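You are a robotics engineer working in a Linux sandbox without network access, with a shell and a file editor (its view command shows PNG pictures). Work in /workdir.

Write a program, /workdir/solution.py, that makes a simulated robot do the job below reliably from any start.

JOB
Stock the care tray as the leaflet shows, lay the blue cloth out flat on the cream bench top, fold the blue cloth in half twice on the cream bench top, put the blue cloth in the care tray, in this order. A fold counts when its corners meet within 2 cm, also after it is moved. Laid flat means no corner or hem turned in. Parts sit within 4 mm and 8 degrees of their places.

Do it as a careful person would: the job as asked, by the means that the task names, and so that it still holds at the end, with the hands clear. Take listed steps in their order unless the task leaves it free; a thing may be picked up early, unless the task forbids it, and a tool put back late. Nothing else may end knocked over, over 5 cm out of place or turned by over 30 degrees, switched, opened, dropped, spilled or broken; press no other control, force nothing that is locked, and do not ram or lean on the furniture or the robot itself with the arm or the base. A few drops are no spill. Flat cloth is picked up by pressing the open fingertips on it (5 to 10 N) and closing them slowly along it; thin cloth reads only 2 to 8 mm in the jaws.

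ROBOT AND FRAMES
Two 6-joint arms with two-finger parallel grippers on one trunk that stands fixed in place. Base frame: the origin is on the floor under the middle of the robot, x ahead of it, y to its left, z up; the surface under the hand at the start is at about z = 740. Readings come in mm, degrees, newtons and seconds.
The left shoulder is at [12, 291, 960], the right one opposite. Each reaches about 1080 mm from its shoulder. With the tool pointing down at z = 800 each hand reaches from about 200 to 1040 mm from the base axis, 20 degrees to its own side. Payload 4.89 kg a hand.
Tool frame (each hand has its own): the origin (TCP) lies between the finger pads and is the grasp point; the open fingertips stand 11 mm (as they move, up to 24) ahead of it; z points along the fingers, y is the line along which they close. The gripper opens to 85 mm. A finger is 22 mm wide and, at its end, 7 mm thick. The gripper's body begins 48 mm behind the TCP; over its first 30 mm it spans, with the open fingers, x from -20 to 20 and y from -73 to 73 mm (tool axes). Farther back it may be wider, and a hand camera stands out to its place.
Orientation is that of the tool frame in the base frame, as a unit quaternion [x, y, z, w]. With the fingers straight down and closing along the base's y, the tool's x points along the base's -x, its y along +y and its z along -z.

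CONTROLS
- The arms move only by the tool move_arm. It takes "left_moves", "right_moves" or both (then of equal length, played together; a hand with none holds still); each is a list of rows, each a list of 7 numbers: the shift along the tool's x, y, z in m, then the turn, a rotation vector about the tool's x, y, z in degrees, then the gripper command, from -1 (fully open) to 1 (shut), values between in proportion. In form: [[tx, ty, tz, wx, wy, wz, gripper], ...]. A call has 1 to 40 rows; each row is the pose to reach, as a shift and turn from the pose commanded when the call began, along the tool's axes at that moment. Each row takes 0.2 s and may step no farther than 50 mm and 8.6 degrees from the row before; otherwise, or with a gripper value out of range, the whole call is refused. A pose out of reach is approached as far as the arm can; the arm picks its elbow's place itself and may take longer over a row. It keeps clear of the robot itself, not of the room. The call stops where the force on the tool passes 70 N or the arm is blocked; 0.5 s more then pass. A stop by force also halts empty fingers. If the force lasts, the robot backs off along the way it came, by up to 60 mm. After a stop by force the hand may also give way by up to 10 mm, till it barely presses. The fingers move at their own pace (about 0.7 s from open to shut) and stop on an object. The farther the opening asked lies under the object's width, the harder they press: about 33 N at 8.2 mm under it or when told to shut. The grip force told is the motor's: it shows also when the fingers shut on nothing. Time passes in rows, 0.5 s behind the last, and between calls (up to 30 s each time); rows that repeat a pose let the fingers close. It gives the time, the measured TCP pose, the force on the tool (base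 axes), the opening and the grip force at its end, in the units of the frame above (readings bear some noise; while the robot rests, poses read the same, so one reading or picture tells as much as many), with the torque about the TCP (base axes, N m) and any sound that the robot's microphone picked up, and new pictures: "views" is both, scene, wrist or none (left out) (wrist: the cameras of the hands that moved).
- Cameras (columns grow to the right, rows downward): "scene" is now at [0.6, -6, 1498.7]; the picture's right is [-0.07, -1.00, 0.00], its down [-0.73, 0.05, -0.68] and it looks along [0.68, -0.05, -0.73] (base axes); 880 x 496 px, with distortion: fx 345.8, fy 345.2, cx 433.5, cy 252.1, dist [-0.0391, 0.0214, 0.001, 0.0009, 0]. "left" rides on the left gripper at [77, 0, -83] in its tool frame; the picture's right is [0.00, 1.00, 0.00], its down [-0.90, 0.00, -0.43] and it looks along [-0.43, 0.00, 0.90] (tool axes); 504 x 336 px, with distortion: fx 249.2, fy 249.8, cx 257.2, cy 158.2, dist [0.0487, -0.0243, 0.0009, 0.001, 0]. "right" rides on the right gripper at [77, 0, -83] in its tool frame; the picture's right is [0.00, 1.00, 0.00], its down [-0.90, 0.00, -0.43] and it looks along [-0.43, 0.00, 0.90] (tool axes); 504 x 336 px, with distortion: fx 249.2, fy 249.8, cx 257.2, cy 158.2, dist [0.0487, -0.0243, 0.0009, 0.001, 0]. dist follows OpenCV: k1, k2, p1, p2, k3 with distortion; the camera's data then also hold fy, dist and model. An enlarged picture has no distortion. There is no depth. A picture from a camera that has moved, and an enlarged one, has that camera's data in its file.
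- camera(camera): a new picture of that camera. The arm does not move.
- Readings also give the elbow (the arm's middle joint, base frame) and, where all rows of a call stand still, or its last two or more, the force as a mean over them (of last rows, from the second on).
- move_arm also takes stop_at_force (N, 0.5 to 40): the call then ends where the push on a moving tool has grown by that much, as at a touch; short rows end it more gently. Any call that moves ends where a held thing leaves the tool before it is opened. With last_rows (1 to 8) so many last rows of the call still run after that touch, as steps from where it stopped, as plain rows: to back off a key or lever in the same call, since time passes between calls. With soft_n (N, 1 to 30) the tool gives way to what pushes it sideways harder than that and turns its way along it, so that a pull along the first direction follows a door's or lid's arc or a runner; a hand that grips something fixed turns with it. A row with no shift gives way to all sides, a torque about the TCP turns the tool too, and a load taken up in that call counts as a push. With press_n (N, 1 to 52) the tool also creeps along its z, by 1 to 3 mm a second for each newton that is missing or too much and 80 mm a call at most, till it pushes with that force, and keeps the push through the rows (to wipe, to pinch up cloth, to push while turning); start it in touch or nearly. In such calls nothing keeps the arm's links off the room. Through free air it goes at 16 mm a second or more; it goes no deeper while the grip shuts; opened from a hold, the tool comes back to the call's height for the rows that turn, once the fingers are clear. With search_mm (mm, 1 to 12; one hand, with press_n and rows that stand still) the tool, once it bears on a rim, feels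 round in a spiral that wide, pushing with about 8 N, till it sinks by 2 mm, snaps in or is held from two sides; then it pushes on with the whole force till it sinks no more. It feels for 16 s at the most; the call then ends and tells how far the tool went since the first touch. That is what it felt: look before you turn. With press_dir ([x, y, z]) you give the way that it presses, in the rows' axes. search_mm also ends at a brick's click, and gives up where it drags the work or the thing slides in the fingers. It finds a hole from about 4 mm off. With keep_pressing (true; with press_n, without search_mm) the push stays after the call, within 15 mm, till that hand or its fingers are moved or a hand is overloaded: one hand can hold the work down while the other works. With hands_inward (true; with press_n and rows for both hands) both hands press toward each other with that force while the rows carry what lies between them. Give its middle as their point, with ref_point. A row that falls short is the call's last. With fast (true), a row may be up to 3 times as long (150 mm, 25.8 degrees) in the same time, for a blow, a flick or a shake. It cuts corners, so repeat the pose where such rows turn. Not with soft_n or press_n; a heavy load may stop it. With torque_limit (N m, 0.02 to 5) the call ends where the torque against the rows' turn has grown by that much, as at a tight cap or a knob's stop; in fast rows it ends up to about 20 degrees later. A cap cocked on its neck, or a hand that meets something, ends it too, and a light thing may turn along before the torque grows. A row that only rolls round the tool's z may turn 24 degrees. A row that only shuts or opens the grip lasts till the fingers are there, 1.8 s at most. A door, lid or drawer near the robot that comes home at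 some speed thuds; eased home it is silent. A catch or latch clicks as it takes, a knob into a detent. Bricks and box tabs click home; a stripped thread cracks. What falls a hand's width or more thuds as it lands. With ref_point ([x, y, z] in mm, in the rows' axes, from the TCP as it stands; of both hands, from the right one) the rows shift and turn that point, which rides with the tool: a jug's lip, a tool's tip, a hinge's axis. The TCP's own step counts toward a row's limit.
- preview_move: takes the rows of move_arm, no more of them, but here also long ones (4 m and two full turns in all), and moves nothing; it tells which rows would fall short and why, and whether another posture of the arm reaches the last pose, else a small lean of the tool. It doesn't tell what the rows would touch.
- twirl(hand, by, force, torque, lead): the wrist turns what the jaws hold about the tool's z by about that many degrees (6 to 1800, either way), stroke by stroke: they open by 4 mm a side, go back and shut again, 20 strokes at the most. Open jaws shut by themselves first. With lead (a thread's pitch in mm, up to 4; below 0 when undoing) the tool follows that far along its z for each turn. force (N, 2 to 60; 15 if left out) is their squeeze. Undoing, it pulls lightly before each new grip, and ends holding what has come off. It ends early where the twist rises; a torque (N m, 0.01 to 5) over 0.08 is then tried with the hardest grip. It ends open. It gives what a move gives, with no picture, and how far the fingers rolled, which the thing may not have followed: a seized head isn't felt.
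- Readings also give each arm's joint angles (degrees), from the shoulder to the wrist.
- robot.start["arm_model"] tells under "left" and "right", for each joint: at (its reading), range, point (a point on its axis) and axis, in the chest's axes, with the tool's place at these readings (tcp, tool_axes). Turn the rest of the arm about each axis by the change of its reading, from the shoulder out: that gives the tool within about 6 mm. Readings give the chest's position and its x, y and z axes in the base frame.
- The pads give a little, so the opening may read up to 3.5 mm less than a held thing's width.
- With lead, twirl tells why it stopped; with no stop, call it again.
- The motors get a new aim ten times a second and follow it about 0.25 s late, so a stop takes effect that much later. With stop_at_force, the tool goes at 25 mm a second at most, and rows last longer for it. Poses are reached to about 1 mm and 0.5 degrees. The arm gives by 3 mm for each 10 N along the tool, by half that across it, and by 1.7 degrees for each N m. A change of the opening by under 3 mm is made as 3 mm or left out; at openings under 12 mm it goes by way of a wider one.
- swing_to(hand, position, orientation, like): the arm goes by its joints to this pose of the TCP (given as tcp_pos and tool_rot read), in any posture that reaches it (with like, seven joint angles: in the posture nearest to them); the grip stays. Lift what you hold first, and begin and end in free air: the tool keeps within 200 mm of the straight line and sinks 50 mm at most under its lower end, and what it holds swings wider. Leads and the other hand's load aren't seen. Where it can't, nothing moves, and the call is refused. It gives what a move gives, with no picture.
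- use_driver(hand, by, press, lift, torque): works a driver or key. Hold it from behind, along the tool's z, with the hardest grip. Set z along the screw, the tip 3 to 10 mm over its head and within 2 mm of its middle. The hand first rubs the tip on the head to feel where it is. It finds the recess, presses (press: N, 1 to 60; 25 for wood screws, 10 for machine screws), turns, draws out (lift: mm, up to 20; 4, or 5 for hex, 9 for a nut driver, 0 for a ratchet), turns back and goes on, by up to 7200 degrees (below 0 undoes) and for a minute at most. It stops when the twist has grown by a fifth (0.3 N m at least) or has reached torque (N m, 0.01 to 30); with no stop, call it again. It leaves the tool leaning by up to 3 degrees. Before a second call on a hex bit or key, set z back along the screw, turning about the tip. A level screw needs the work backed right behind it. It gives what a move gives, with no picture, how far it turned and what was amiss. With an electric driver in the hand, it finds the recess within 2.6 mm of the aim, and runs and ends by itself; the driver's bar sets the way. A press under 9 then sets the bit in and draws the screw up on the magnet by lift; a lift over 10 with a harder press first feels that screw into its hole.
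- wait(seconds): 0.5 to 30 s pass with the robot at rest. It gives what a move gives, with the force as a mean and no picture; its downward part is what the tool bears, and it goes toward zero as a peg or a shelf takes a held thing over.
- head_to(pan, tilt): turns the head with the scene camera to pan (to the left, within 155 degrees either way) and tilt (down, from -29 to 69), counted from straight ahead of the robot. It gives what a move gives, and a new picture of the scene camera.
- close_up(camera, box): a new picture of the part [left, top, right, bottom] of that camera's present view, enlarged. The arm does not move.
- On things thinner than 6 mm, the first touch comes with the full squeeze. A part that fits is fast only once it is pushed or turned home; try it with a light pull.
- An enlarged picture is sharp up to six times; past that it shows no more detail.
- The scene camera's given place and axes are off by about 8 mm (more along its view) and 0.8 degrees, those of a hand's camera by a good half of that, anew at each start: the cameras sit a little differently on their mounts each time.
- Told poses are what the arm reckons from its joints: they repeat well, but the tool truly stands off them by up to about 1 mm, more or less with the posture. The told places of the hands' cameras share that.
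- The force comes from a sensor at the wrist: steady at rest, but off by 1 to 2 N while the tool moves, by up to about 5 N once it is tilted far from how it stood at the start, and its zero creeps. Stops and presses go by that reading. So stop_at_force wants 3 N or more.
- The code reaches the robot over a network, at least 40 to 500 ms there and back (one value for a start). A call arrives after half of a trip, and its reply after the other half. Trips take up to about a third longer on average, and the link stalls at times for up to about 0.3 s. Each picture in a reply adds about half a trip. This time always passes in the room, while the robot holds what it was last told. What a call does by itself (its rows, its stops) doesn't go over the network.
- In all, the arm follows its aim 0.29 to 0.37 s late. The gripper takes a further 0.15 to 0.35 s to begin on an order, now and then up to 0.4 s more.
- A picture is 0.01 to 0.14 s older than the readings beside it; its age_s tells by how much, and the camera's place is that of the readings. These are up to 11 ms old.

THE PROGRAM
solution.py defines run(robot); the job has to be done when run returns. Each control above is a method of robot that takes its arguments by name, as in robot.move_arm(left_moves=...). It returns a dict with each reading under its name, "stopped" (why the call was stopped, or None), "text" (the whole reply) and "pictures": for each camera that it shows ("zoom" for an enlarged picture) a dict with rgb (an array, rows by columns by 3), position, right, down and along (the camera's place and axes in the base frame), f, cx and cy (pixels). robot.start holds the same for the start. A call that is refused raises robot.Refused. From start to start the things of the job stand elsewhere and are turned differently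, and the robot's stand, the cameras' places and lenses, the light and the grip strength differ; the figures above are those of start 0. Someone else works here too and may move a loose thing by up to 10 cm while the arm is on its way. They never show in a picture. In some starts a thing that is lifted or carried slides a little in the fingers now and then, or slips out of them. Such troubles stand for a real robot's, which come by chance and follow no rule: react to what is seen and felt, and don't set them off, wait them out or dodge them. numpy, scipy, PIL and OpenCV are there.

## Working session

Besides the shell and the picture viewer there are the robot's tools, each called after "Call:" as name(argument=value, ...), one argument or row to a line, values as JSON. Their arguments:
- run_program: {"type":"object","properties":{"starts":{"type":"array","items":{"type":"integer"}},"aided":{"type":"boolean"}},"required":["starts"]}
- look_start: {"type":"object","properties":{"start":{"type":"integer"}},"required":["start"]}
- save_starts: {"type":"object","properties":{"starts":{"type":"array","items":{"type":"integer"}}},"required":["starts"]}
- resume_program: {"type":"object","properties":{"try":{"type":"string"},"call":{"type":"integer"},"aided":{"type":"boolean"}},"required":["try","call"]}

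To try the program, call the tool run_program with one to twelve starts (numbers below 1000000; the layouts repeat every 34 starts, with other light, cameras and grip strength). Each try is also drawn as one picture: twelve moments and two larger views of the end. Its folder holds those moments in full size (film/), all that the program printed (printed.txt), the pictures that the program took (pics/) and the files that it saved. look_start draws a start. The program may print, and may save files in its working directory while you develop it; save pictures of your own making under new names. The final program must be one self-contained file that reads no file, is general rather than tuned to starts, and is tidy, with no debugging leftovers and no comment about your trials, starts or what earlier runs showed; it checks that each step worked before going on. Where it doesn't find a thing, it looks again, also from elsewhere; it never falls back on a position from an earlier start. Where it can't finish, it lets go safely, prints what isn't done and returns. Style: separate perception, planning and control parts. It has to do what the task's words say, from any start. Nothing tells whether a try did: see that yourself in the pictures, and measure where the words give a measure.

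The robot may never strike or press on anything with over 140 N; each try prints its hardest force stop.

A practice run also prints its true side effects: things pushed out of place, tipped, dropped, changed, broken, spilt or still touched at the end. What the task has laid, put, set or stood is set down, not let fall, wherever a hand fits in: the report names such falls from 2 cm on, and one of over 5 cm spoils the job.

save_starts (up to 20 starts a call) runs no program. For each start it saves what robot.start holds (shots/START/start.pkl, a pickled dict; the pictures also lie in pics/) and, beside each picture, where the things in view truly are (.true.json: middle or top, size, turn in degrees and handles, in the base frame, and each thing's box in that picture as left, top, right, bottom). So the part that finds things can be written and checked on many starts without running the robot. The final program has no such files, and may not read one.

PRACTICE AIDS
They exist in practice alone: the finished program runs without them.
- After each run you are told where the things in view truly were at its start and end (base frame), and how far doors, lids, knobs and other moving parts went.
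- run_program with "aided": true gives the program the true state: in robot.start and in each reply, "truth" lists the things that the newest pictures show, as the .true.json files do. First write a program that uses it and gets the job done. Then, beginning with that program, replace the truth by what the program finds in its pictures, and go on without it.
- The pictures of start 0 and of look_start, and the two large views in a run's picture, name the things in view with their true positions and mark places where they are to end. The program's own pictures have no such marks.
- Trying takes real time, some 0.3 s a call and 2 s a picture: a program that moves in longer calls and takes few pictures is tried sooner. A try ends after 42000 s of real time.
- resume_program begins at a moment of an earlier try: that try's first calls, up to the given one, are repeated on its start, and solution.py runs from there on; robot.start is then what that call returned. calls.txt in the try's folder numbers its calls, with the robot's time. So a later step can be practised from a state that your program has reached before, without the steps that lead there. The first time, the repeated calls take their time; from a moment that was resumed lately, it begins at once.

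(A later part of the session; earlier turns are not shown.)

View /workdir/v/a.png

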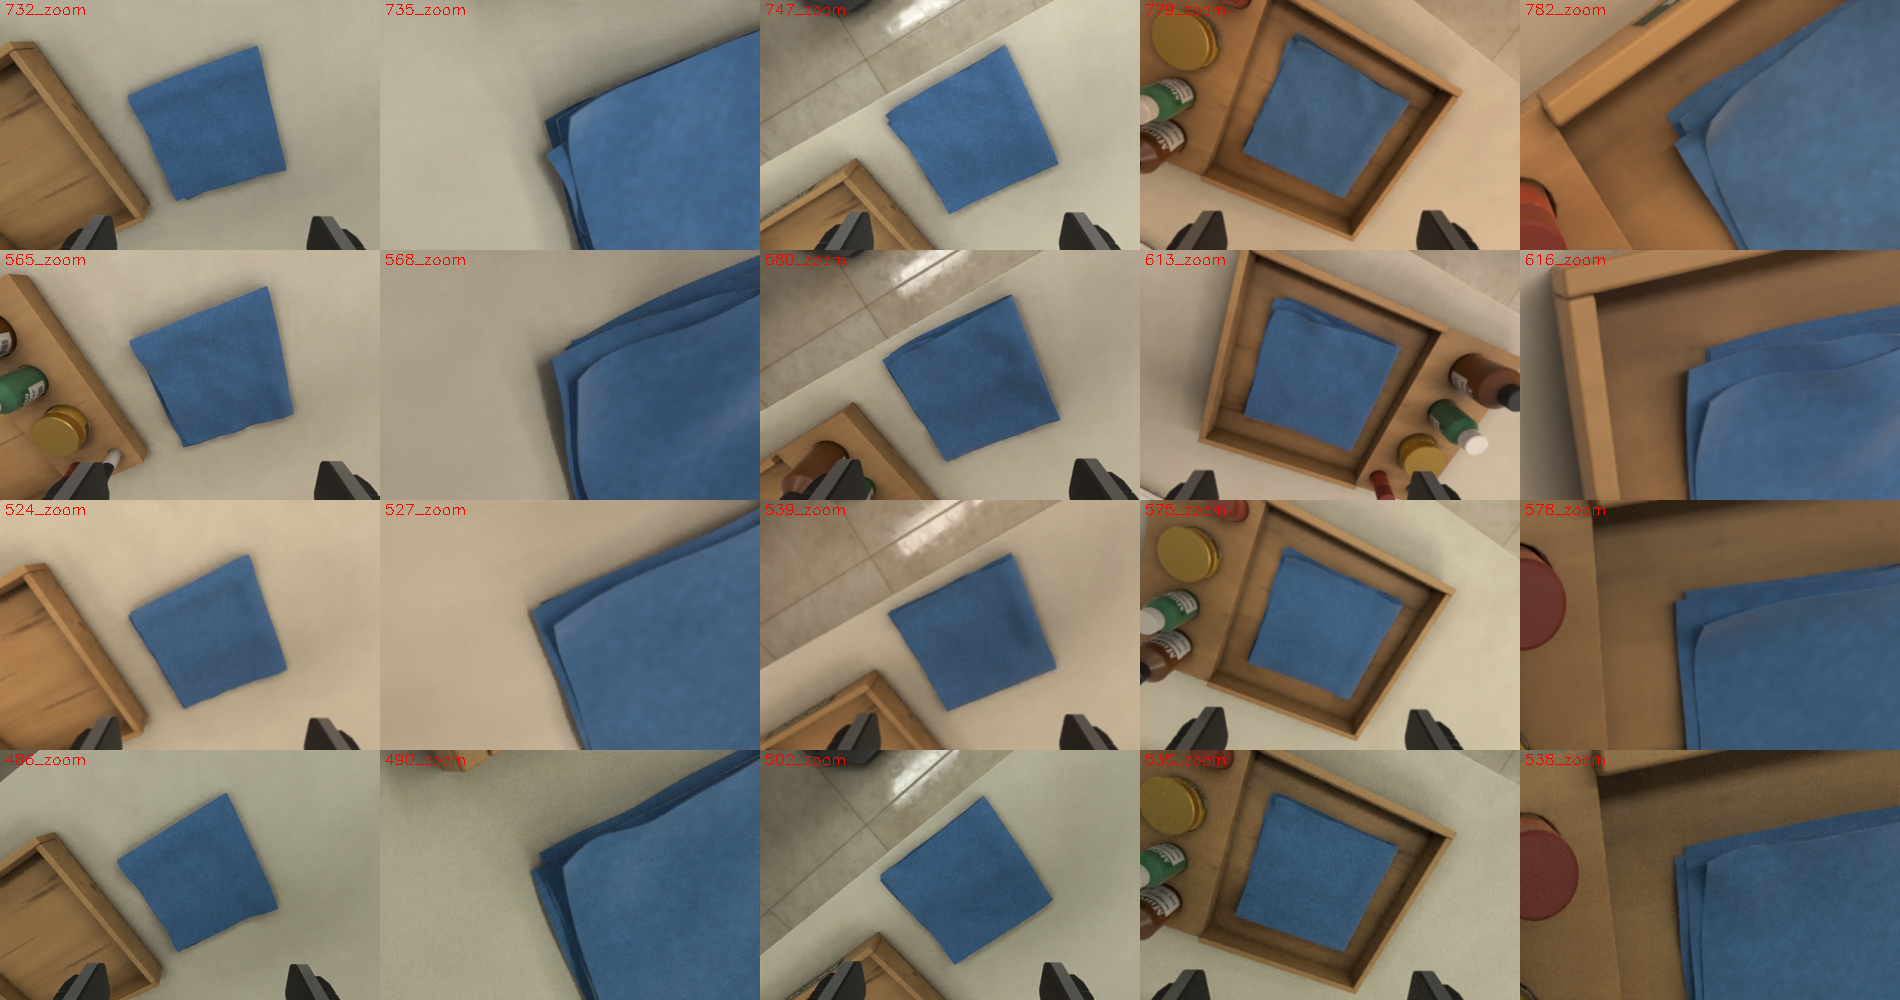

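```bash
cd /workdir && cat src/f_cloth.py; grep -n "def plan_peering" -A22 src/i_cloth_plans.py; grep -n "def plan_uncurling" -B6 -A22 src/i_cloth_plans.py; cat exp/pat1.py
```

```text
def blueness(view, reference, points):
    """About 1 where the view shows the cloth's colour at the points, about 0 elsewhere, NaN out of sight."""
    shade = shades(view.colours(points), reference)
    return np.minimum((shade[..., 2] - shade[..., 1]) / 0.76, shade[..., 2] / 0.3)


def largest_part(mask):
    labels, count = ndimage.label(mask)
    return labels == 1 + np.argmax(np.bincount(labels.ravel())[1:]) if count else mask


def spot_cloth(view, reference, bench):
    """Points of the bench top that the cloth covers in a view from afar."""
    corners = [bench.point(u, v) for u in (-20, BENCH_DEPTH) for v in (-BENCH_WIDTH / 2, BENCH_WIDTH / 2)]
    plan = Plan(np.min(corners, 0), np.max(corners, 0), BENCH_Z + 10, 5.0)
    blue = (np.nan_to_num(blueness(view, reference, plan.points)) > 0.55) & (bench.inset(plan.points) > 0)
    points = plan.points[largest_part(ndimage.binary_opening(blue))]
    return points if len(points) > 150 else None


# A corner that lacks this much of its tip is turned in, and so is a hem if the side next to it lacks that much.
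SMALLEST_EAR, NARROWEST_TUCK = 8.0, 10.0
# The most by which a creased cloth that lies flat may seem narrower than it is.
WIDEST_LEEWAY = 5.0
# A corner whose tip stands higher than this would be turned in by a clasp.
HIGHEST_TIP = 8.0
# Corners meet if they are seen no farther apart than this.
WIDEST_SPREAD = 18.0
# A layer that hangs loose from the folded cloth makes its lower edge sag by more than this.
DEEPEST_SAG = 15.0
# A place to pinch, with the bearing from there into the cloth.
Pinch = namedtuple("Pinch", "point inward")
# A point of the outline: its index there, its angle, and how much it is like a corner that lies flat (0 to 1).
Tip = namedtuple("Tip", "point inward index angle squareness")


class Outline:
    """The cloth as seen from above: points 1 mm apart, running anticlockwise, with the closest view of it."""

    def __init__(self, plan, blue, view):
        mask = ndimage.binary_fill_holes(largest_part(ndimage.binary_opening(np.nan_to_num(blue) > 0.5)))
        self.area, self.view = float(mask.sum()) * plan.step ** 2, view
        self.whole = self.area > 4000 and not (ndimage.binary_dilation(mask, iterations=5) & np.isnan(blue)).any()
        if self.area > 500:
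            self.centre = plan.points[mask].mean(0)
            border = max(cv2.findContours(mask.astype(np.uint8), cv2.RETR_EXTERNAL, cv2.CHAIN_APPROX_NONE)[0], key=len)
            points = plan.place(ndimage.gaussian_filter1d(border[:, 0, ::-1].astype(float), 1.0, axis=0, mode="wrap"))
            if np.cross(points - self.centre, np.roll(points, -1, 0) - self.centre)[:, 2].sum() < 0:
                points = points[::-1]
            runs = np.cumsum(np.linalg.norm(points - np.roll(points, 1, 0), axis=1))
            self.points = np.column_stack([np.interp(np.arange(runs[-1]), runs, each, period=runs[-1]) for each in points.T])
            self.tips = self._tips()

    def run(self, first, count):
        return self.points[(first + np.arange(min(count, 0), max(count, 0))) % len(self.points)]

    def _tips(self):
        ahead, behind = (np.roll(self.points, shift, 0) - self.points for shift in (-25, 25))
        angles = np.degrees(np.arctan2(np.cross(ahead, behind)[:, 2], (ahead * behind).sum(1))) % 360
        tips = []
        for index in np.flatnonzero((angles == ndimage.minimum_filter1d(angles, 41, mode="wrap")) & (angles < 148)):
            point = self.points[index]
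            legs = [self.run(index + 8 * way, 70 * way) for way in (1, -1)]
            lines = [fit_line(leg) for leg in legs]
            ways = [way * np.sign(way @ (middle - point)) for middle, way in lines]
            angle = (bearing(ways[1]) - bearing(ways[0])) % 360
            bent = max(abs(np.cross(np.vstack([leg, point]) - middle, way)[:, 2]).max()
                       for leg, (middle, way) in zip(legs, lines))
            squareness = math.exp(-0.5 * ((angle - 90) / 12) ** 2 - 0.5 * (bent / 5) ** 2)
            tips.append(Tip(point, bearing(ahead[index]) + angles[index] / 2, int(index), float(angles[index]), squareness))
        return tips

    def edge(self, index):
        """Any point of the outline, as a tip."""
        points = self.run(index - 15, 31)
        return Tip(points[15], bearing(points[-1] - points[0]) + 90, index % len(self.points), 180.0, 0.0)

    def bulge(self, first, last):
        """How far the outline strays from the straight line, on its way from one tip to another."""
        points = self.run(first.index, (last.index - first.index) % len(self.points))
        return float(abs(np.cross(points - first.point, unit(last.point - first.point))[:, 2]).max())

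    def quadrangle(self):
        """The corners of the four lines that fit the outline, anticlockwise, and the outline's distances from them."""
        box = cv2.boxPoints(cv2.minAreaRect(self.points[:, :2].astype(np.float32)))
        corners = sorted((at(corner, self.centre[2]) for corner in box), key=lambda corner: bearing(corner - self.centre))
        for _ in range(3):
            sides = np.array([side_distance(self.points, corners[i], corners[(i + 1) % 4]) for i in range(4)])
            lines = []
            for i in range(4):
                own = self.points[sides.argmin(0) == i]
                lines.append(fit_line(own, 3.0) if len(own) > 10 else (corners[i], unit(corners[(i + 1) % 4] - corners[i])))
            corners = [meeting(lines[i - 1], lines[i]) for i in range(4)]
        return np.array(corners), np.min([side_distance(self.points, corners[i - 1], corners[i]) for i in range(4)], 0)

    def index_of(self, point):
        return int(np.argmin(np.linalg.norm(self.points - point, axis=1)))

    def nearest(self, point):
        return self.points[self.index_of(point)]

    def corners(self):
        """Its four corners, anticlockwise, on the bench top; of a corner that is turned in, the middle of the crease."""
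        corners = []
        for corner in self.quadrangle()[0]:
            outermost, nearest = self.points[np.argmax(self.points @ unit(corner - self.centre))], self.nearest(corner)
            corners.append(at(nearest if apart(nearest, corner) > 7 and (corner - outermost) @ (corner - self.centre) > 0
                              else outermost, BENCH_Z))
        return np.array(corners)

    def whole_corner(self, corner):
        """Where the hems beside a corner meet."""
        index = self.index_of(corner)
        for skipped in (24, 45):
            hems = [fit_line(self.run(index + skipped * way, 40 * way)) for way in (1, -1)]
            if abs(hems[0][1] @ hems[1][1]) < 0.45:
                break
        return at(meeting(*hems), BENCH_Z)

    def bluntness(self, corner):
        """How much is missing of the tip at a corner."""
        tip = self.whole_corner(corner)
        return apart(self.nearest(tip), tip) * np.sign((tip - corner) @ at(corner - self.centre))

    def is_open(self):
        """Whether it shows four corners, so that smoothing can do the rest."""
        corners = self.corners()
        return (self.area > 0.82 * CLOTH_SIDE ** 2 and min(side_lengths(corners)) > 0.8 * CLOTH_SIDE
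                and max(map(self.bluntness, corners)) < 50)

    def is_flat(self, leeway=0.0):
        """Whether it is the whole square, with no corner or hem turned in."""
        corners = self.corners()
        return (self.area > (CLOTH_SIDE - 1.5 - leeway) ** 2 and min(side_lengths(corners)) > CLOTH_SIDE - 5 - 2 * leeway
                and abs(apart(*corners[::2]) - apart(*corners[1::2])) < 14 + 6 * leeway
                and max(map(self.bluntness, corners)) < max(SMALLEST_EAR, 2.6 * leeway))

    def tuck(self, second_guess):
        """How much is missing where a corner or a hem is turned in, and the sides that it belongs to."""
        corners = self.corners()
        ear, index = max((self.bluntness(corner), index) for index, corner in enumerate(corners))
        if ear >= SMALLEST_EAR:
            return ear, (index, index - 1)
        length, index = min((length, index) for index, length in enumerate(side_lengths(corners)))
        at_its_start = apart(corners[index], corners[index - 2]) < apart(corners[index - 1], corners[index - 3])
        hem = index - 1 if at_its_start != second_guess else index + 1
        return CLOTH_SIDE - length, (hem,) if CLOTH_SIDE - length > NARROWEST_TUCK else ()

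    def corner_toward(self, way):
        """The corner that points most nearly toward a bearing, as a frame whose u points out of it."""
        corners = self.quadrangle()[0]
        corners = np.roll(corners, -np.argmax(corners @ heading(way)), 0)
        return Placed(corners[0], bearing(unit(corners[0] - corners[1]) + unit(corners[0] - corners[3])))

    def is_oblong(self, width, length, leeway):
        """Whether it has the shape of the cloth folded to this size."""
        sides = np.array(side_lengths(self.quadrangle()[0]))
        excess = min((np.roll(sides, first) - (width, length) * 2 for first in (0, 1)), key=norm)
        return -16 < excess.min() and excess.max() < leeway and 0.93 < self.area / (width * length) < 1.14

    def agrees(self, views, references):
        """Whether the views show the cloth just inside this outline and none just outside it."""
        points = self.points[::5]
        outward = np.cross(np.roll(points, -2, 0) - np.roll(points, 2, 0), UP)
        outward *= 9 / np.linalg.norm(outward, axis=1, keepdims=True)
        wrong, seen = 0, 0
        for view, reference in zip(views, references):
            shown = view.shows(points - outward) & view.shows(points + outward)
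            bare = likeness(shades(view.colours(points - outward), reference), "bench") > 0.1
            wrong += (shown & (bare | (blueness(view, reference, points + outward) > 0.7))).sum()
            seen += shown.sum()
        note("agrees", wrong, seen)
        return wrong <= 0.3 * seen


class CloseCorner:
    """A corner of the cloth, seen closely from a little beyond it."""

    def __init__(self, view, reference, frame):
        square, steps = Placed(frame.centre, frame.yaw - 45), np.arange(-42, 16, 0.25)
        self.view, self.frame = view, frame
        self.points = square.centre + steps[:, None, None] * square.axes[0] + steps[:, None] * square.axes[1]
        blue = np.nan_to_num(blueness(view, reference, self.points)) > 0.45
        self.cloth = ndimage.binary_fill_holes(largest_part(ndimage.binary_opening(blue, iterations=2)))

    def outermost(self, mask, turn=0):
        points = self.points[mask] if mask.any() else self.points[0, :1]
        return points[np.argmax(points @ heading(self.frame.yaw + turn))]

    def height(self, outline):
        """How high the tip stands, by how far from here the outline shows it."""
        tips = self.frame.local(self.outermost(self.cloth))[0], self.frame.local(outline.points)[:, 0].max()
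        eyes = self.frame.local(np.array([self.view.eye, outline.view.eye]))
        slopes = (tips - eyes[:, 0]) / eyes[:, 2]
        return (tips[1] - tips[0]) / max(slopes[1] - slopes[0], 0.3)

    def hems(self):
        """Where the shading of the cloth changes sharply along a line."""
        inner = ndimage.binary_erosion(self.cloth, iterations=4, border_value=1)
        nearest = ndimage.distance_transform_edt(~inner, return_indices=True)[1]
        shading = np.nan_to_num(tones(self.view.colours(self.points) @ (0.2, 0.4, 0.4)))
        shading = np.where(inner, shading, ndimage.uniform_filter(shading[tuple(nearest)], 5))
        across, along = np.mgrid[-20:21, -20:21]
        steps = np.zeros(shading.shape)
        for x, y, _ in map(heading, range(0, 180, 10)):
            u, v = (x * across + y * along) / 1.3, (x * along - y * across) / 8
            steps = np.maximum(steps, abs(cv2.filter2D(shading, -1, u * np.exp(-0.5 * (u * u + v * v)))))
        grain = np.median(steps[inner]) if inner.any() else 0.0
        return (steps > 2.4 * grain) & (steps > 0.4 * ndimage.maximum_filter(steps, 13))

    def top_layer(self):
        labels = ndimage.label(ndimage.distance_transform_edt(self.cloth & ~self.hems()) > 6)[0]
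        counts = np.bincount(labels[:50, :50].ravel(), minlength=2)
        return ndimage.binary_dilation(labels == 1 + np.argmax(counts[1:]), np.ones((3, 3)), iterations=8) & self.cloth

    def spread(self):
        """How far apart the tips of the layers are seen."""
        tips = [self.outermost(self.cloth, turn) for turn in (-30, 30)] + [self.outermost(self.top_layer())]
        return max(side_lengths(np.array(tips)))


def corners_from(outline, side):
    """The outline's corners, beginning with those of the side that faces a bearing."""
    corners = outline.corners()
    facings = [bearing(last - first) - 90 for first, last in zip(corners, np.roll(corners, -1, 0))]
    return np.roll(corners, -np.argmin(abs(wrap(np.array(facings) - side))), 0)


def side_lengths(corners):
    return [apart(first, last) for first, last in zip(corners, np.roll(corners, -1, 0))]


def fit_line(points, tolerance=None):
    """A point of the best line and its direction; with a tolerance, points farther off count less."""
    weights = np.ones(len(points))
    for _ in range(4 if tolerance else 1):
        middle = weights @ points / weights.sum()
        way = np.linalg.svd((points - middle) * np.sqrt(weights)[:, None], full_matrices=False)[2][0]
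        weights = 1 / (1 + (np.cross(points - middle, way)[:, 2] / (tolerance or 1)) ** 2) ** 2
    return middle, way


def meeting(first, second):
    return first[0] + first[1] * cross(second[0] - first[0], second[1])[2] / (cross(first[1], second[1])[2] or 1e-6)


def side_distance(points, first, last):
    share = np.clip((points - first) @ (last - first) / max(norm(last - first) ** 2, 1e-6), 0, 1)
    return np.linalg.norm(points - first - share[:, None] * (last - first), axis=1)


def see_cloth(views, references, near, bench, z=BENCH_Z + 2):
    """The cloth's outline from views that may each show a part of it; the first view that shows a place counts."""
    plan = Plan.around(near, 380, z, 1.0)
    blue = np.full(plan.points.shape[:2], np.nan)
    for view, reference in zip(views, references):
        seen = blueness(view, reference, plan.points)
        seen[~(view.shows(plan.points))] = np.nan
        blue = np.where(np.isnan(blue), seen, blue)
    blue[bench.inset(plan.points) < -40] = 0
    return Outline(plan, blue, views[0])


def corner_drift(view, reference, corner, outward):
    """How far a corner of the cloth, which points toward a bearing, has moved. Nothing if it is not in plain sight."""
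    plan = Plan.around(corner, 28, BENCH_Z + 2, 0.5)
    blue = np.nan_to_num(blueness(view, reference, plan.points)) > 0.5
    points = plan.points[largest_part(ndimage.binary_opening(blue, iterations=3))]
    if len(points) > 200:
        tip = points[np.argmax(points @ heading(outward))]
        if apart(tip, corner) < 22 and view.shows(ring(tip, 5, 8)[0]).all():
            return at(tip - corner)
    return np.zeros(3)


def sag_of(view, reference, frame):
    """How far from straight the lower edge is of the folded cloth that hangs from the frame's v; 0 if it is not in sight."""
    across, depths = np.arange(-99.0, 100, 3), np.arange(40.0, 240, 2)
    points = frame.centre + across[:, None, None] * frame.axes[1] - depths[:, None] * UP
    cloth = largest_part((np.nan_to_num(blueness(view, reference, points)) > 0.5) & view.shows(points))
    lengths = (cloth * depths).max(1)
    hidden = (~view.shows(points) & (abs(depths - lengths[:, None]) < 10)).any(1)
    seen = ndimage.binary_erosion(lengths > 60, iterations=3) & ~hidden
    if seen.sum() < 20 or abs(heading(bearing(frame.centre - view.eye)) @ frame.axes[0]) < 0.6:
        return 0.0
    sags = (lengths - np.polyval(np.polyfit(across[seen], lengths[seen], 1), across))[seen]
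    return sags.max() - np.percentile(sags, 8)
345:def plan_peering(arms, world, tip, outward):
346-    """Hands and poses for a close look at a corner from a little beyond it, where the layers' edges show. The best first."""
347-    options, wanted = [], unit(UP + 0.33 * heading(outward))
348-    for hand, turn, *sight in itertools.product(HANDS, range(-120, 121, 30), (-24, -8), (-18, 0, 18)):
349-        arm = arms[hand]
350-        pose = arm.viewpoint(tip, 250, bearing(tip - arm.base) + turn, sight)
351-        if pose and world.clearance(arm.spheres(pose, FULL_OPENING)) > 20 and arm.own_gap(pose) > 10:
352-            ray = unit(pose.p + pose.R @ CAMERA_ON_TOOL - tip)
353-            options.append((norm(ray - wanted) + abs(turn) / 900 + apart(tip, arm.base) / 1500, hand, pose))
354-    return [option[1:] for option in sorted(options, key=lambda option: option[0])]
355-
356-
357-def unsmoothed(corners, done):
358-    """For each corner, whether it belongs to none of the sides that face the bearings done."""
359-    return [all(abs(wrap(bearing(corner - corners.mean(0)) - each)) > 90 for each in done) for corner in corners]
360-
361-
362-def smoothing_order(corners, first, done):
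363-    """The sides in the order in which to draw them. first: a place near the best one; done: bearings drawn so far."""
364-    def cost(side):
365-        a, b, c, d = rolled = np.roll(corners, -side, 0)
366-        slack = CLOTH_SIDE - min(apart(a, d), apart(b, c), 2 * apart(a, b) - CLOTH_SIDE)
367-        repeats = sum(abs(wrap(bearing(b - a) - 90 - each)) < 40 for each in done)
326-        for left, right in itertools.product(*(sliding_ways(arms[hand], world, line) for hand, line in zip(HANDS, order))):
327-            options.append((left[0] + right[0], {"left": left[1], "right": right[1]}))
328-    best = cheapest(arms, world, options)
329-    return best and best[1]
330-
331-
332:def plan_uncurling(arms, world, outline, corner):
333-    """Stations for one hand's parted fingertips that skim out to a corner, one behind the other, and come down. Or None."""
334-    tip, options = outline.whole_corner(corner), []
335-    outward, run = bearing(tip - outline.centre), max(30, 2 * outline.bluntness(corner) + 12)
336-    for hand, turn in itertools.product(HANDS, (90, -90)):
337-        pose = pinch_pose(arms[hand], world, tip - heading(outward) * 25, outward + turn, UNCURLING[0])
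338-        if pose and free_margin(world, tip) > 0:
339-            poses = [Pose(pose.p - heading(outward) * back + UP * height, pose.R) for back, height in ((run, 6), (0, 6), (0, 2))]
340-            options.append((strain(arms[hand], pose), {hand: poses}))
341-    best = cheapest(arms, world, options)
342-    return best and best[1]
343-
344-
345-def plan_peering(arms, world, tip, outward):
346-    """Hands and poses for a close look at a corner from a little beyond it, where the layers' edges show. The best first."""
347-    options, wanted = [], unit(UP + 0.33 * heading(outward))
348-    for hand, turn, *sight in itertools.product(HANDS, range(-120, 121, 30), (-24, -8), (-18, 0, 18)):
349-        arm = arms[hand]
350-        pose = arm.viewpoint(tip, 250, bearing(tip - arm.base) + turn, sight)
351-        if pose and world.clearance(arm.spheres(pose, FULL_OPENING)) > 20 and arm.own_gap(pose) > 10:
352-            ray = unit(pose.p + pose.R @ CAMERA_ON_TOOL - tip)
353-            options.append((norm(ray - wanted) + abs(turn) / 900 + apart(tip, arm.base) / 1500, hand, pose))
354-    return [option[1:] for option in sorted(options, key=lambda option: option[0])]
def run(robot):
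    try:
        control, survey = resumed(robot); w = control.world; h = "right"; f = Folding(control, survey)
        C = own(); i = int(np.argmax(C[:, 2])); tip = at(C[i], BENCH_Z); out = heading(w.bench.yaw - 45)
        def pose(d, z): return fingertips_at(tip + out * d + UP * z, tool_axes(w.bench.yaw + 45))
        def state(tag):
            control.look_closely(h, tip, 45); note(tag, (own()[i] - tip) @ out, own()[i] - tip)
        control.travel(h, pose(0, 70), 0.0); state("start")
        for d, n, rows in ((0, 8, 5), (12, 8, 5), (6, 25, 15)):
            control.move({h: [pose(-25, 40), pose(-25, 6), pose(d, 6)]}, 8); state("stroked %d" % d)
            control.play({h: [control.pose(h)] * rows}, press_n=n); state(" pressed")
            control.move({h: [pose(0, 70)]}, 15); state(" lifted")
        control.call("wait", seconds=10); state("later")
    except Exception:
        note(traceback.format_exc())
```

```bash
cd /workdir && for s in 171 175 179 180; do tail -n 3 runs/109_start$s/calls.txt | tr '\n' ';'; echo; done; grep -n "def viewpoint" -A22 src/g_arms.py; grep -n "UNCURLING" src/*.py | head -3; grep -n "def pinch_pose" -A16 src/i_cloth_plans.py; grep -n "def free_margin" -B8 -A6 src/i_cloth_plans.py; grep -n "def fingertips_at" -A8 src/*.py; grep -n "class World" -A62 src/*.py | cut -d- -f3-; cat src/r_run.py; cat src/z_debug.py
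```

```text
488 802.2 s camera;489 802.4 s close_up;490 805.0 s move_arm;
564 936.6 s camera;565 936.8 s close_up;566 939.6 s move_arm;
530 871.0 s camera;531 871.3 s close_up;532 874.4 s move_arm;
724 1252.8 s camera;725 1253.0 s close_up;726 1255.6 s move_arm;
116:    def viewpoint(self, target, distance, yaw, sight=(-12.0, 0.0), most=36):
117-        """A pose from which the hand's camera sees the target; sight: angles from the tool's z to its x and y."""
118-        ray = unit([math.tan(math.radians(sight[0])), math.tan(math.radians(sight[1])), 1.0])
119-        return self.reaching(yaw, lambda axes: target - axes @ (ray * distance + CAMERA_ON_TOOL), most=most)
120-
121-    def rest(self):
122-        """Out of the way, and out of the scene camera's sight of the bench."""
123-        return Pose(np.array([400.0, self.side * 520.0, 1060.0]), tool_axes(0))
124-
125-
126-def gap_between(spheres, others):
127-    distances = np.linalg.norm(spheres[:, None, :3] - others[None, :, :3], axis=2)
128-    return float((distances - spheres[:, 3:] - others[:, 3]).min())
129-
130-
131-def item_spheres(item):
132-    kind = item.kind
133-    heights = np.linspace(kind.radius, kind.height - kind.radius, 4)
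134-    return np.column_stack([item.foot + heights[:, None] * item.axis, [kind.radius * 1.25] * 4])
135-
136-
137-def item_distance(item, points):
138-    along = (points - item.foot) @ item.axis
src/i_cloth_plans.py:5:UNCURLING = (34.0, 16.0)
src/i_cloth_plans.py:337:        pose = pinch_pose(arms[hand], world, tip - heading(outward) * 25, outward + turn, UNCURLING[0])
src/q_cloth.py:220:        control, (wide, narrow) = self.control, UNCURLING
24:def pinch_pose(arm, world, point, yaw, opening=PINCH_OPENING, pitches=UPRIGHT):
25-    """Both fingertips level at the point, with the first of the pitches that the arm allows. None if none does."""
26-    for pitch in pitches:
27-        pose = fingertips_at(point, tool_axes(yaw, pitch), opening)
28-        if (min(arm.slack(pose), arm.slack(Pose(pose.p + UP * HOVER, pose.R))) > 8
29-                and world.clearance(arm.spheres(pose, opening)) > 4):
30-            return pose
31-    return None
32-
33-
34-def air_pose(arm, point, axes, most=44):
35-    """The fingertips at the point, with these axes or leaning farther outward."""
36-    for lean in range(0, most + 1, 4):
37-        pose = fingertips_at(point, leaned(axes, bearing(point - arm.base), lean) if lean else axes)
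38-        if arm.slack(pose) > 8:
39-            return pose
40-    return None
118-    for chosen in sorted(ways, key=lambda chosen: sum(way[0] for way in chosen)):
119-        costs, holds, lasts = (dict(zip(pinches, each)) for each in zip(*chosen))
120-        stations = laying(arms, world, holds, lasts, toward, style.profile)
121-        if stations and clear_start(arms, world, stations):
122-            return sum(costs.values()), stations
123-    return None
124-
125-
126:def free_margin(world, points):
127-    """How far the points are from the bench's edges and from all things on it."""
128-    return np.minimum(world.bench.inset(points), things_margin(world, points))
129-
130-
131-def stretch_for(arm, points, yaw):
132-    """A cost that grows where the arm has to lean to pinch at the points with this yaw."""
src/i_cloth_plans.py:16:def fingertips_at(point, axes, opening=0.0):
src/i_cloth_plans.py-17-    """The pose whose fingertips are over the point, with their lowest edge at its height."""
src/i_cloth_plans.py-18-    lead, lean = fingertip_lead(opening), axes[2, 0]
src/i_cloth_plans.py-19-    middle = (lead - 4) * axes[:, 2] - 4 * np.clip(lean * 10, -1, 1) * axes[:, 0]
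src/i_cloth_plans.py-20-    lowest = 11 * abs(lean) + (opening / 2 + 7) * abs(axes[2, 1]) - lead * axes[2, 2]
src/i_cloth_plans.py-21-    return Pose(at(point - middle, point[2] + lowest), axes)
src/i_cloth_plans.py-22-
src/i_cloth_plans.py-23-
src/i_cloth_plans.py-24-def pinch_pose(arm, world, point, yaw, opening=PINCH_OPENING, pitches=UPRIGHT):
src/g_arms.py:147:class World:
    """What is known of the things on the bench.

    heap: points of the cloth while it is to be left alone; shunned: poses from which a hand failed to get at it."""

    def __init__(self):
        self.bench = self.tray = self.leaflet = self.heap = None
        self.items = {}
        self.stocked, self.shunned = [], []

    def empty_holes(self):
        return [kind for kind in LEAFLET_ORDER if kind not in self.stocked]

    def shuns(self, pose):
        return any(norm(pose.p - other.p) < 60 and norm(pose.R - other.R) < 0.1 for other in self.shunned)

    def standing(self):
        seated = [Item(kind, self.tray.hole(kind, Tray.FLOOR), UP) for kind in self.stocked]
        return seated + [item for kind, item in self.items.items() if kind not in self.stocked]

    def distance(self, points, but=None):
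        """From the points to the nearest thing, leaving out the item of one kind."""
        distances = [thing.distance(points) for thing in (self.tray, self.leaflet) if thing]
        distances += [item_distance(item, points) for item in self.standing() if item.kind is not but]
        if self.heap is not None:
            distances.append(np.linalg.norm(points[..., None, :] - self.heap, axis=-1).min(-1) - 35)
        return np.min(distances, 0) if distances else np.full(points.shape[:-1], 1e3)

    def resting_places(self, plan, kind, in_tray=False, gap=-8.0):
        """The places of the plan where an item could be, with this gap to other things."""
        points = plan.points.reshape(-1, 3)
        points = points[self.bench.inset(points) > 0]
        heights = self.tray.support(points)
        points = (points + heights[:, None] * UP)[(heights == 0) | in_tray]
        return points[self.distance(points + UP * kind.radius, kind) > kind.radius + gap]

    def seats_for(self, kind):
        """The bottoms of the empty holes that an item could have dropped into."""
        return np.array([self.tray.hole(hole, Tray.FLOOR) for hole in self.empty_holes() if hole.radius >= kind.radius])

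    def roomy_places(self, near, kind):
        """Places on the bench with room all round, the nearest first."""
        points = self.resting_places(Plan.around(near, 500, BENCH_Z, 50.0), kind)
        points = points[(self.distance(points + UP * 20, kind) > 85) & (self.bench.inset(points) > 70)]
        return sorted(points, key=lambda point: apart(point, near))

    def over_bench(self, points):
        return self.bench.distance(points) if self.bench else points[:, 2] - BENCH_Z

    def clearance(self, spheres, but=None):
        """From the spheres to the nearest thing, and from all but the fingers to the bench."""
        bulky = spheres[spheres[:, 3] > 16]
        return float(min((self.distance(spheres[:, :3], but) - spheres[:, 3]).min(),
                         (self.over_bench(bulky[:, :3]) - bulky[:, 3]).min(initial=1e3)))


def plan_route(arm, world, start, goal, opening, others, load=None, pace=45.0):
    """Poses from start to goal that keep clear of things and of the other arm, as low and direct as may be.

    load: the held item, in the tool's frame."""
    def room(pose):
        """Round the arm, and round its load."""
        spheres, spare = arm.spheres(pose, opening), 1e3


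def let_go_of_all(stocking, folding):
    """Sets down whatever the hands hold and takes them out of the way."""
    control = stocking.control
    for hand in HANDS:
        if control.loads[hand]:
            stocking.put_down(hand)
        elif folding.holding([hand]):
            if not folding.holding([OTHER[hand]]):
                folding.lower(hand)
            folding.release([hand])
            control.rest([hand])
    control.rest()


def run(robot):
    world = World()
    control = Control(robot, world)
    survey = Survey(control)
    stocking, folding = Stocking(control, survey), Folding(control, survey)
    try:
        survey.first_look()
        stocking.run()
        save_cal(robot, control, survey); note("STOCKED")
        folding.run()
        note("DONE")
        print("Done: the tray is stocked, and the cloth lies folded in it.")
    except Exception as trouble:
        note(traceback.format_exc())
        undone = [f"put the {kind.name} in its hole" for kind in world.empty_holes()] + list(Folding.STEPS[folding.steps_done:])
        print(f"Stopped: {trouble}. Not done: {'; '.join(undone)}.")
    try:
        let_go_of_all(stocking, folding)
    except robot.Refused as refusal:
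        print(f"The hands could not be taken clear: {refusal}")


import traceback, pickle, time
_LOG = open("log.txt", "w")
_C = []
def _fmt(a):
    if isinstance(a, (float, np.floating)): return "%.2f" % a if abs(a) < 10 else "%.1f" % a
    if isinstance(a, np.ndarray): return np.array2string(a, precision=1, suppress_small=True, separator=",", max_line_width=300).replace(" ", "").replace("\n", "")
    if isinstance(a, (tuple, list)): return "(" + " ".join(_fmt(x) for x in a) + ")"
    return str(a)
def note(*a):
    print("%5.0f" % (_C[0].state["clock"] if _C else 0), "#%d" % _N[0], *map(_fmt, a), file=_LOG, flush=True)
_N = [0]
_call = Control.call
def _logged(self, control, **k):
    if not _C: _C.append(self)
    r = _call(self, control, **k); _N[0] += 1
    if r.get("stopped"): note("   STOP", r["stopped"][:150])
    if "sound" in r.get("text", "") or "thud" in r.get("text", ""): note("   SOUND", [l for l in r["text"].split("\n") if "sound" in l or "thud" in l])
    for t in r.get("truth") or []:
        if "centre" in t and "yaw" in t and (t["name"] == "care tray" or any(t["name"] == k.name for k in LEAFLET_ORDER)):
            h = next((h for h in HANDS if self.loads[h] and self.loads[h].kind.name == t["name"]), None)
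            old = _T.get(t["name"]); now = (np.array(t["centre"], float), t["yaw"], h and yaw_of(self.pose(h).R), _N[0]); _T[t["name"]] = now
            if old is None: continue
            if h or old[2] is not None:
                hh = h or _H[0]; _H[0] = hh
                if "touch" not in t["name"]: 
                    d = wrap(now[1] - old[1] - ((yaw_of(self.pose(hh).R) - old[2]) if old[2] is not None else 0))
                    if abs(d) > 1.6: note("ROLL", t["name"], "grip" if old[2] is None else "carry" if h else "seat", d)
            elif norm(now[0] - old[0]) > 1.5 or abs(wrap(now[1] - old[1])) > 1.5: note("BUMP", t["name"], "since", old[3], now[0] - old[0], wrap(now[1] - old[1]))
    return r
_T, _H = {}, [None]
Control.call = _logged
_play = Control.play
def _played(self, paths, openings=None, **o):
    r = _play(self, paths, openings, **o)
    if "meet the other arm" in self.state["text"]:
        for tag, P in (("now", {h: self.pose(h) for h in HANDS}), ("goal", {h: paths[h][-1] if h in paths else self.pose(h) for h in HANDS})):
            A, B = [self.arms[h].spheres(P[h], self.opening(h)) for h in HANDS]
            D = np.linalg.norm(A[:, None, :3] - B[None, :, :3], axis=2) - A[:, 3:] - B[:, 3]
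            note("   MEET", tag, [(round(D.flat[i]), *map(int, np.unravel_index(i, D.shape))) for i in np.argsort(D, axis=None)[:3]], [(P[h].p.round(), P[h].R[:, 2], round(yaw_of(P[h].R))) for h in HANDS], [self.state[h + "_joint angles"] for h in HANDS])
    if r == "fell short": note("   SHORT", {h: _fmt(self.pose(h).p - p[-1].p) for h, p in paths.items()}, [l for l in self.state["text"].split("\n") if not l.startswith(("left_", "right_", "chest", "head", "clock"))])
    return r
Control.play = _played
_travel = Control.travel
def _travelled(self, hand, goal, *a, **k):
    r = _travel(self, hand, goal, *a, **k)
    if r == "no clear way": note("   NOWAY", hand, self.pose(hand).p, goal.p)
    return r
Control.travel = _travelled
def truth(name):
    for t in _C[0].state.get("truth") or []:
        if t["name"] == name and "centre" in t: return t
_S = [0]
def cloth_truth():
    t = truth("blue cloth")
    if not t: return None
    return t
def show(outline, views):
    _S[0] += 1
    plan = Plan.around(outline.centre, 240, BENCH_Z + 2, 1.0)
    im = np.full(plan.points.shape, np.nan)
    for v in views: im = np.where(np.isnan(im), v.colours(plan.points), im)
    im = np.ascontiguousarray((np.nan_to_num(im) * 1.3).clip(0, 255)[::-1, ::-1, ::-1].astype(np.uint8))
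    px = lambda p: (int(479 - plan.cell(p)[1]), int(479 - plan.cell(p)[0]))
    for t in outline.tips:
        cv2.line(im, px(t.point), px(t.point + heading(t.inward) * 16), (0, 255, 255), 1)
        cv2.putText(im, "%d/%d" % (t.angle, t.squareness * 10), px(t.point - heading(t.inward) * 12), 0, 0.5, (0, 0, 0), 1)
    t = cloth_truth(); txt = "%d #%d" % (_S[0], _N[0])
    if t:
        for i, c in enumerate(t["own_corners"]): cv2.circle(im, px(c), 4, (0, 0, 255), 2 if c[2] < 747 else 1)
        txt += " " + str(t.get("lies_open", ""))
        note("TRUE", t.get("lies_open"), np.array(t["own_corners"]))
    if outline.area > 0.78 * 290 ** 2:
        C = outline.corners()
        note("FACT", outline.area / 290 ** 2, t and t["lies_open"], "sides", np.array(side_lengths(C)).round(), "skew", apart(*C[::2]) - apart(*C[1::2]), "blunt", np.array([outline.bluntness(c) for c in C]).round())
    cv2.putText(im, txt, (4, 26), 0, 0.9, (0, 0, 200), 2)
    cv2.imwrite("cl_%02d.png" % _S[0], im)
    pickle.dump((outline, t), open("cl_%02d.pkl" % _S[0], "wb")) if False else np.save("cl_%02d.npy" % _S[0], outline.points)
def hang(): pass
def own():
    t = truth("blue cloth"); return np.array(t["own_corners"], float) if t else None
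def drawn(before, firsts):
    if before is None: return
    _C[0].look("left"); now = own()
    if now is None: return
    f = Placed((firsts["left"].p + firsts["right"].p) / 2, bearing(firsts["left"].p - firsts["right"].p) - 90)
    note("drawn", f.local(before)[:, :2].round(), "du", (f.local(now) - f.local(before))[:, 0].round())
def hung():
    c = _C[0]
    if c.state.get("truth") is None: return
    m = (c.pose("left").p + c.pose("right").p) / 2; c.look_closely("scene", m - UP * 70, 170)
    if own() is not None: note("PIC", _N[0], "hang", Placed(m, bearing(c.pose("left").p - m) - 90).local(own()).round())
def report(tag, frame, outline):
    C = own(); Q, miss = outline.quadrangle(); K = outline.corners(); k = int(np.argmax([(Q[i] + Q[(i + 1) % 4]) @ frame.axes[0] for i in range(4)]))
    sil = ("sil", np.roll(side_lengths(Q), -k).round(), np.roll(side_lengths(K), -k).round(), miss.max())
    if C is None: return note("GAP", tag, *sil)
    L = frame.local(C); D = np.linalg.norm(C[:, None] - C[None], axis=2)
    pairs = sorted((D[i, j], i, j) for i in range(4) for j in range(i))
    if pairs[2][0] > 100:
        out = []
        for d, i, j in sorted(pairs[:2], key=lambda p: -L[p[1], 1]):
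            lo, hi = sorted((i, j), key=lambda k: C[k, 2]); out.append((round(d), (L[hi] - L[lo]).round()))
        note("GAP", tag, out, *sil)
    else:
        o = np.argsort(C[:, 2], kind="stable"); note("GAP", tag, round(D.max()), o, (L[o] - L[o[0]])[1:].round(), *sil)
    pickle.dump((tag, frame.centre, frame.yaw, outline.points, C), open("gap_%02d.pkl" % _S[0], "wb"))
def save_cal(robot, control, survey):
    w, st = control.world, robot.start
    pickle.dump((control.mounts, survey.references, [(t.centre, t.yaw) for t in (w.bench, w.tray, w.leaflet)],
                 {"arm_model": st["arm_model"], "chest position": st["chest position"], "pictures": {"scene": {"position": st["pictures"]["scene"]["position"]}}}, bool(w.stocked)), open("cal.pkl", "wb"))
def bl(fresh=False):
    if _C[0].state.get("truth") is None: return None
    if fresh: _C[0].look("left")
    o = own(); return None if o is None else _C[0].world.bench.local(o).round()
_PK = [0]
def report_peer(f, o, v, corner):
    _PK[0] += 1; C = own(); k = f.steps_done; c = CloseCorner(v, f.survey.reference(v), corner); t = None
    pickle.dump((k, corner.centre, corner.yaw, C, f.survey.reference(v), v.rgb.astype(np.uint8), {a: b for a, b in vars(v).items() if a not in ("rgb", "unhidden", "told")}), open("peer_%02d.pkl" % _PK[0], "wb"))
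    if C is not None:
        i = np.argsort(np.linalg.norm(C - corner.centre, axis=1)); C = C[i[:(1, 2, 4, 4)[k]]]; D = C[:, None] - C[None]
        t = (int(i[0]), round(C[0, 2] - 740)) if k == 0 else (round(np.linalg.norm(D[..., :2], axis=2).max()), round(np.linalg.norm(D, axis=2).max()))
    note("PEER%d" % k, t, round(c.spread() if k else c.height(o)), "FALLBACK" if v is o.view else "")
```

Call:
save_starts(
  starts=[177,178,179,180],
)

```text
shots/177: start.pkl, pics/000_scene.true.json, pics/000_right.true.json, pics/000_left.true.json
shots/178: start.pkl, pics/000_scene.true.json, pics/000_right.true.json, pics/000_left.true.json
shots/179: start.pkl, pics/000_scene.true.json, pics/000_right.true.json, pics/000_left.true.json
shots/180: start.pkl, pics/000_scene.true.json, pics/000_right.true.json, pics/000_left.true.json
```

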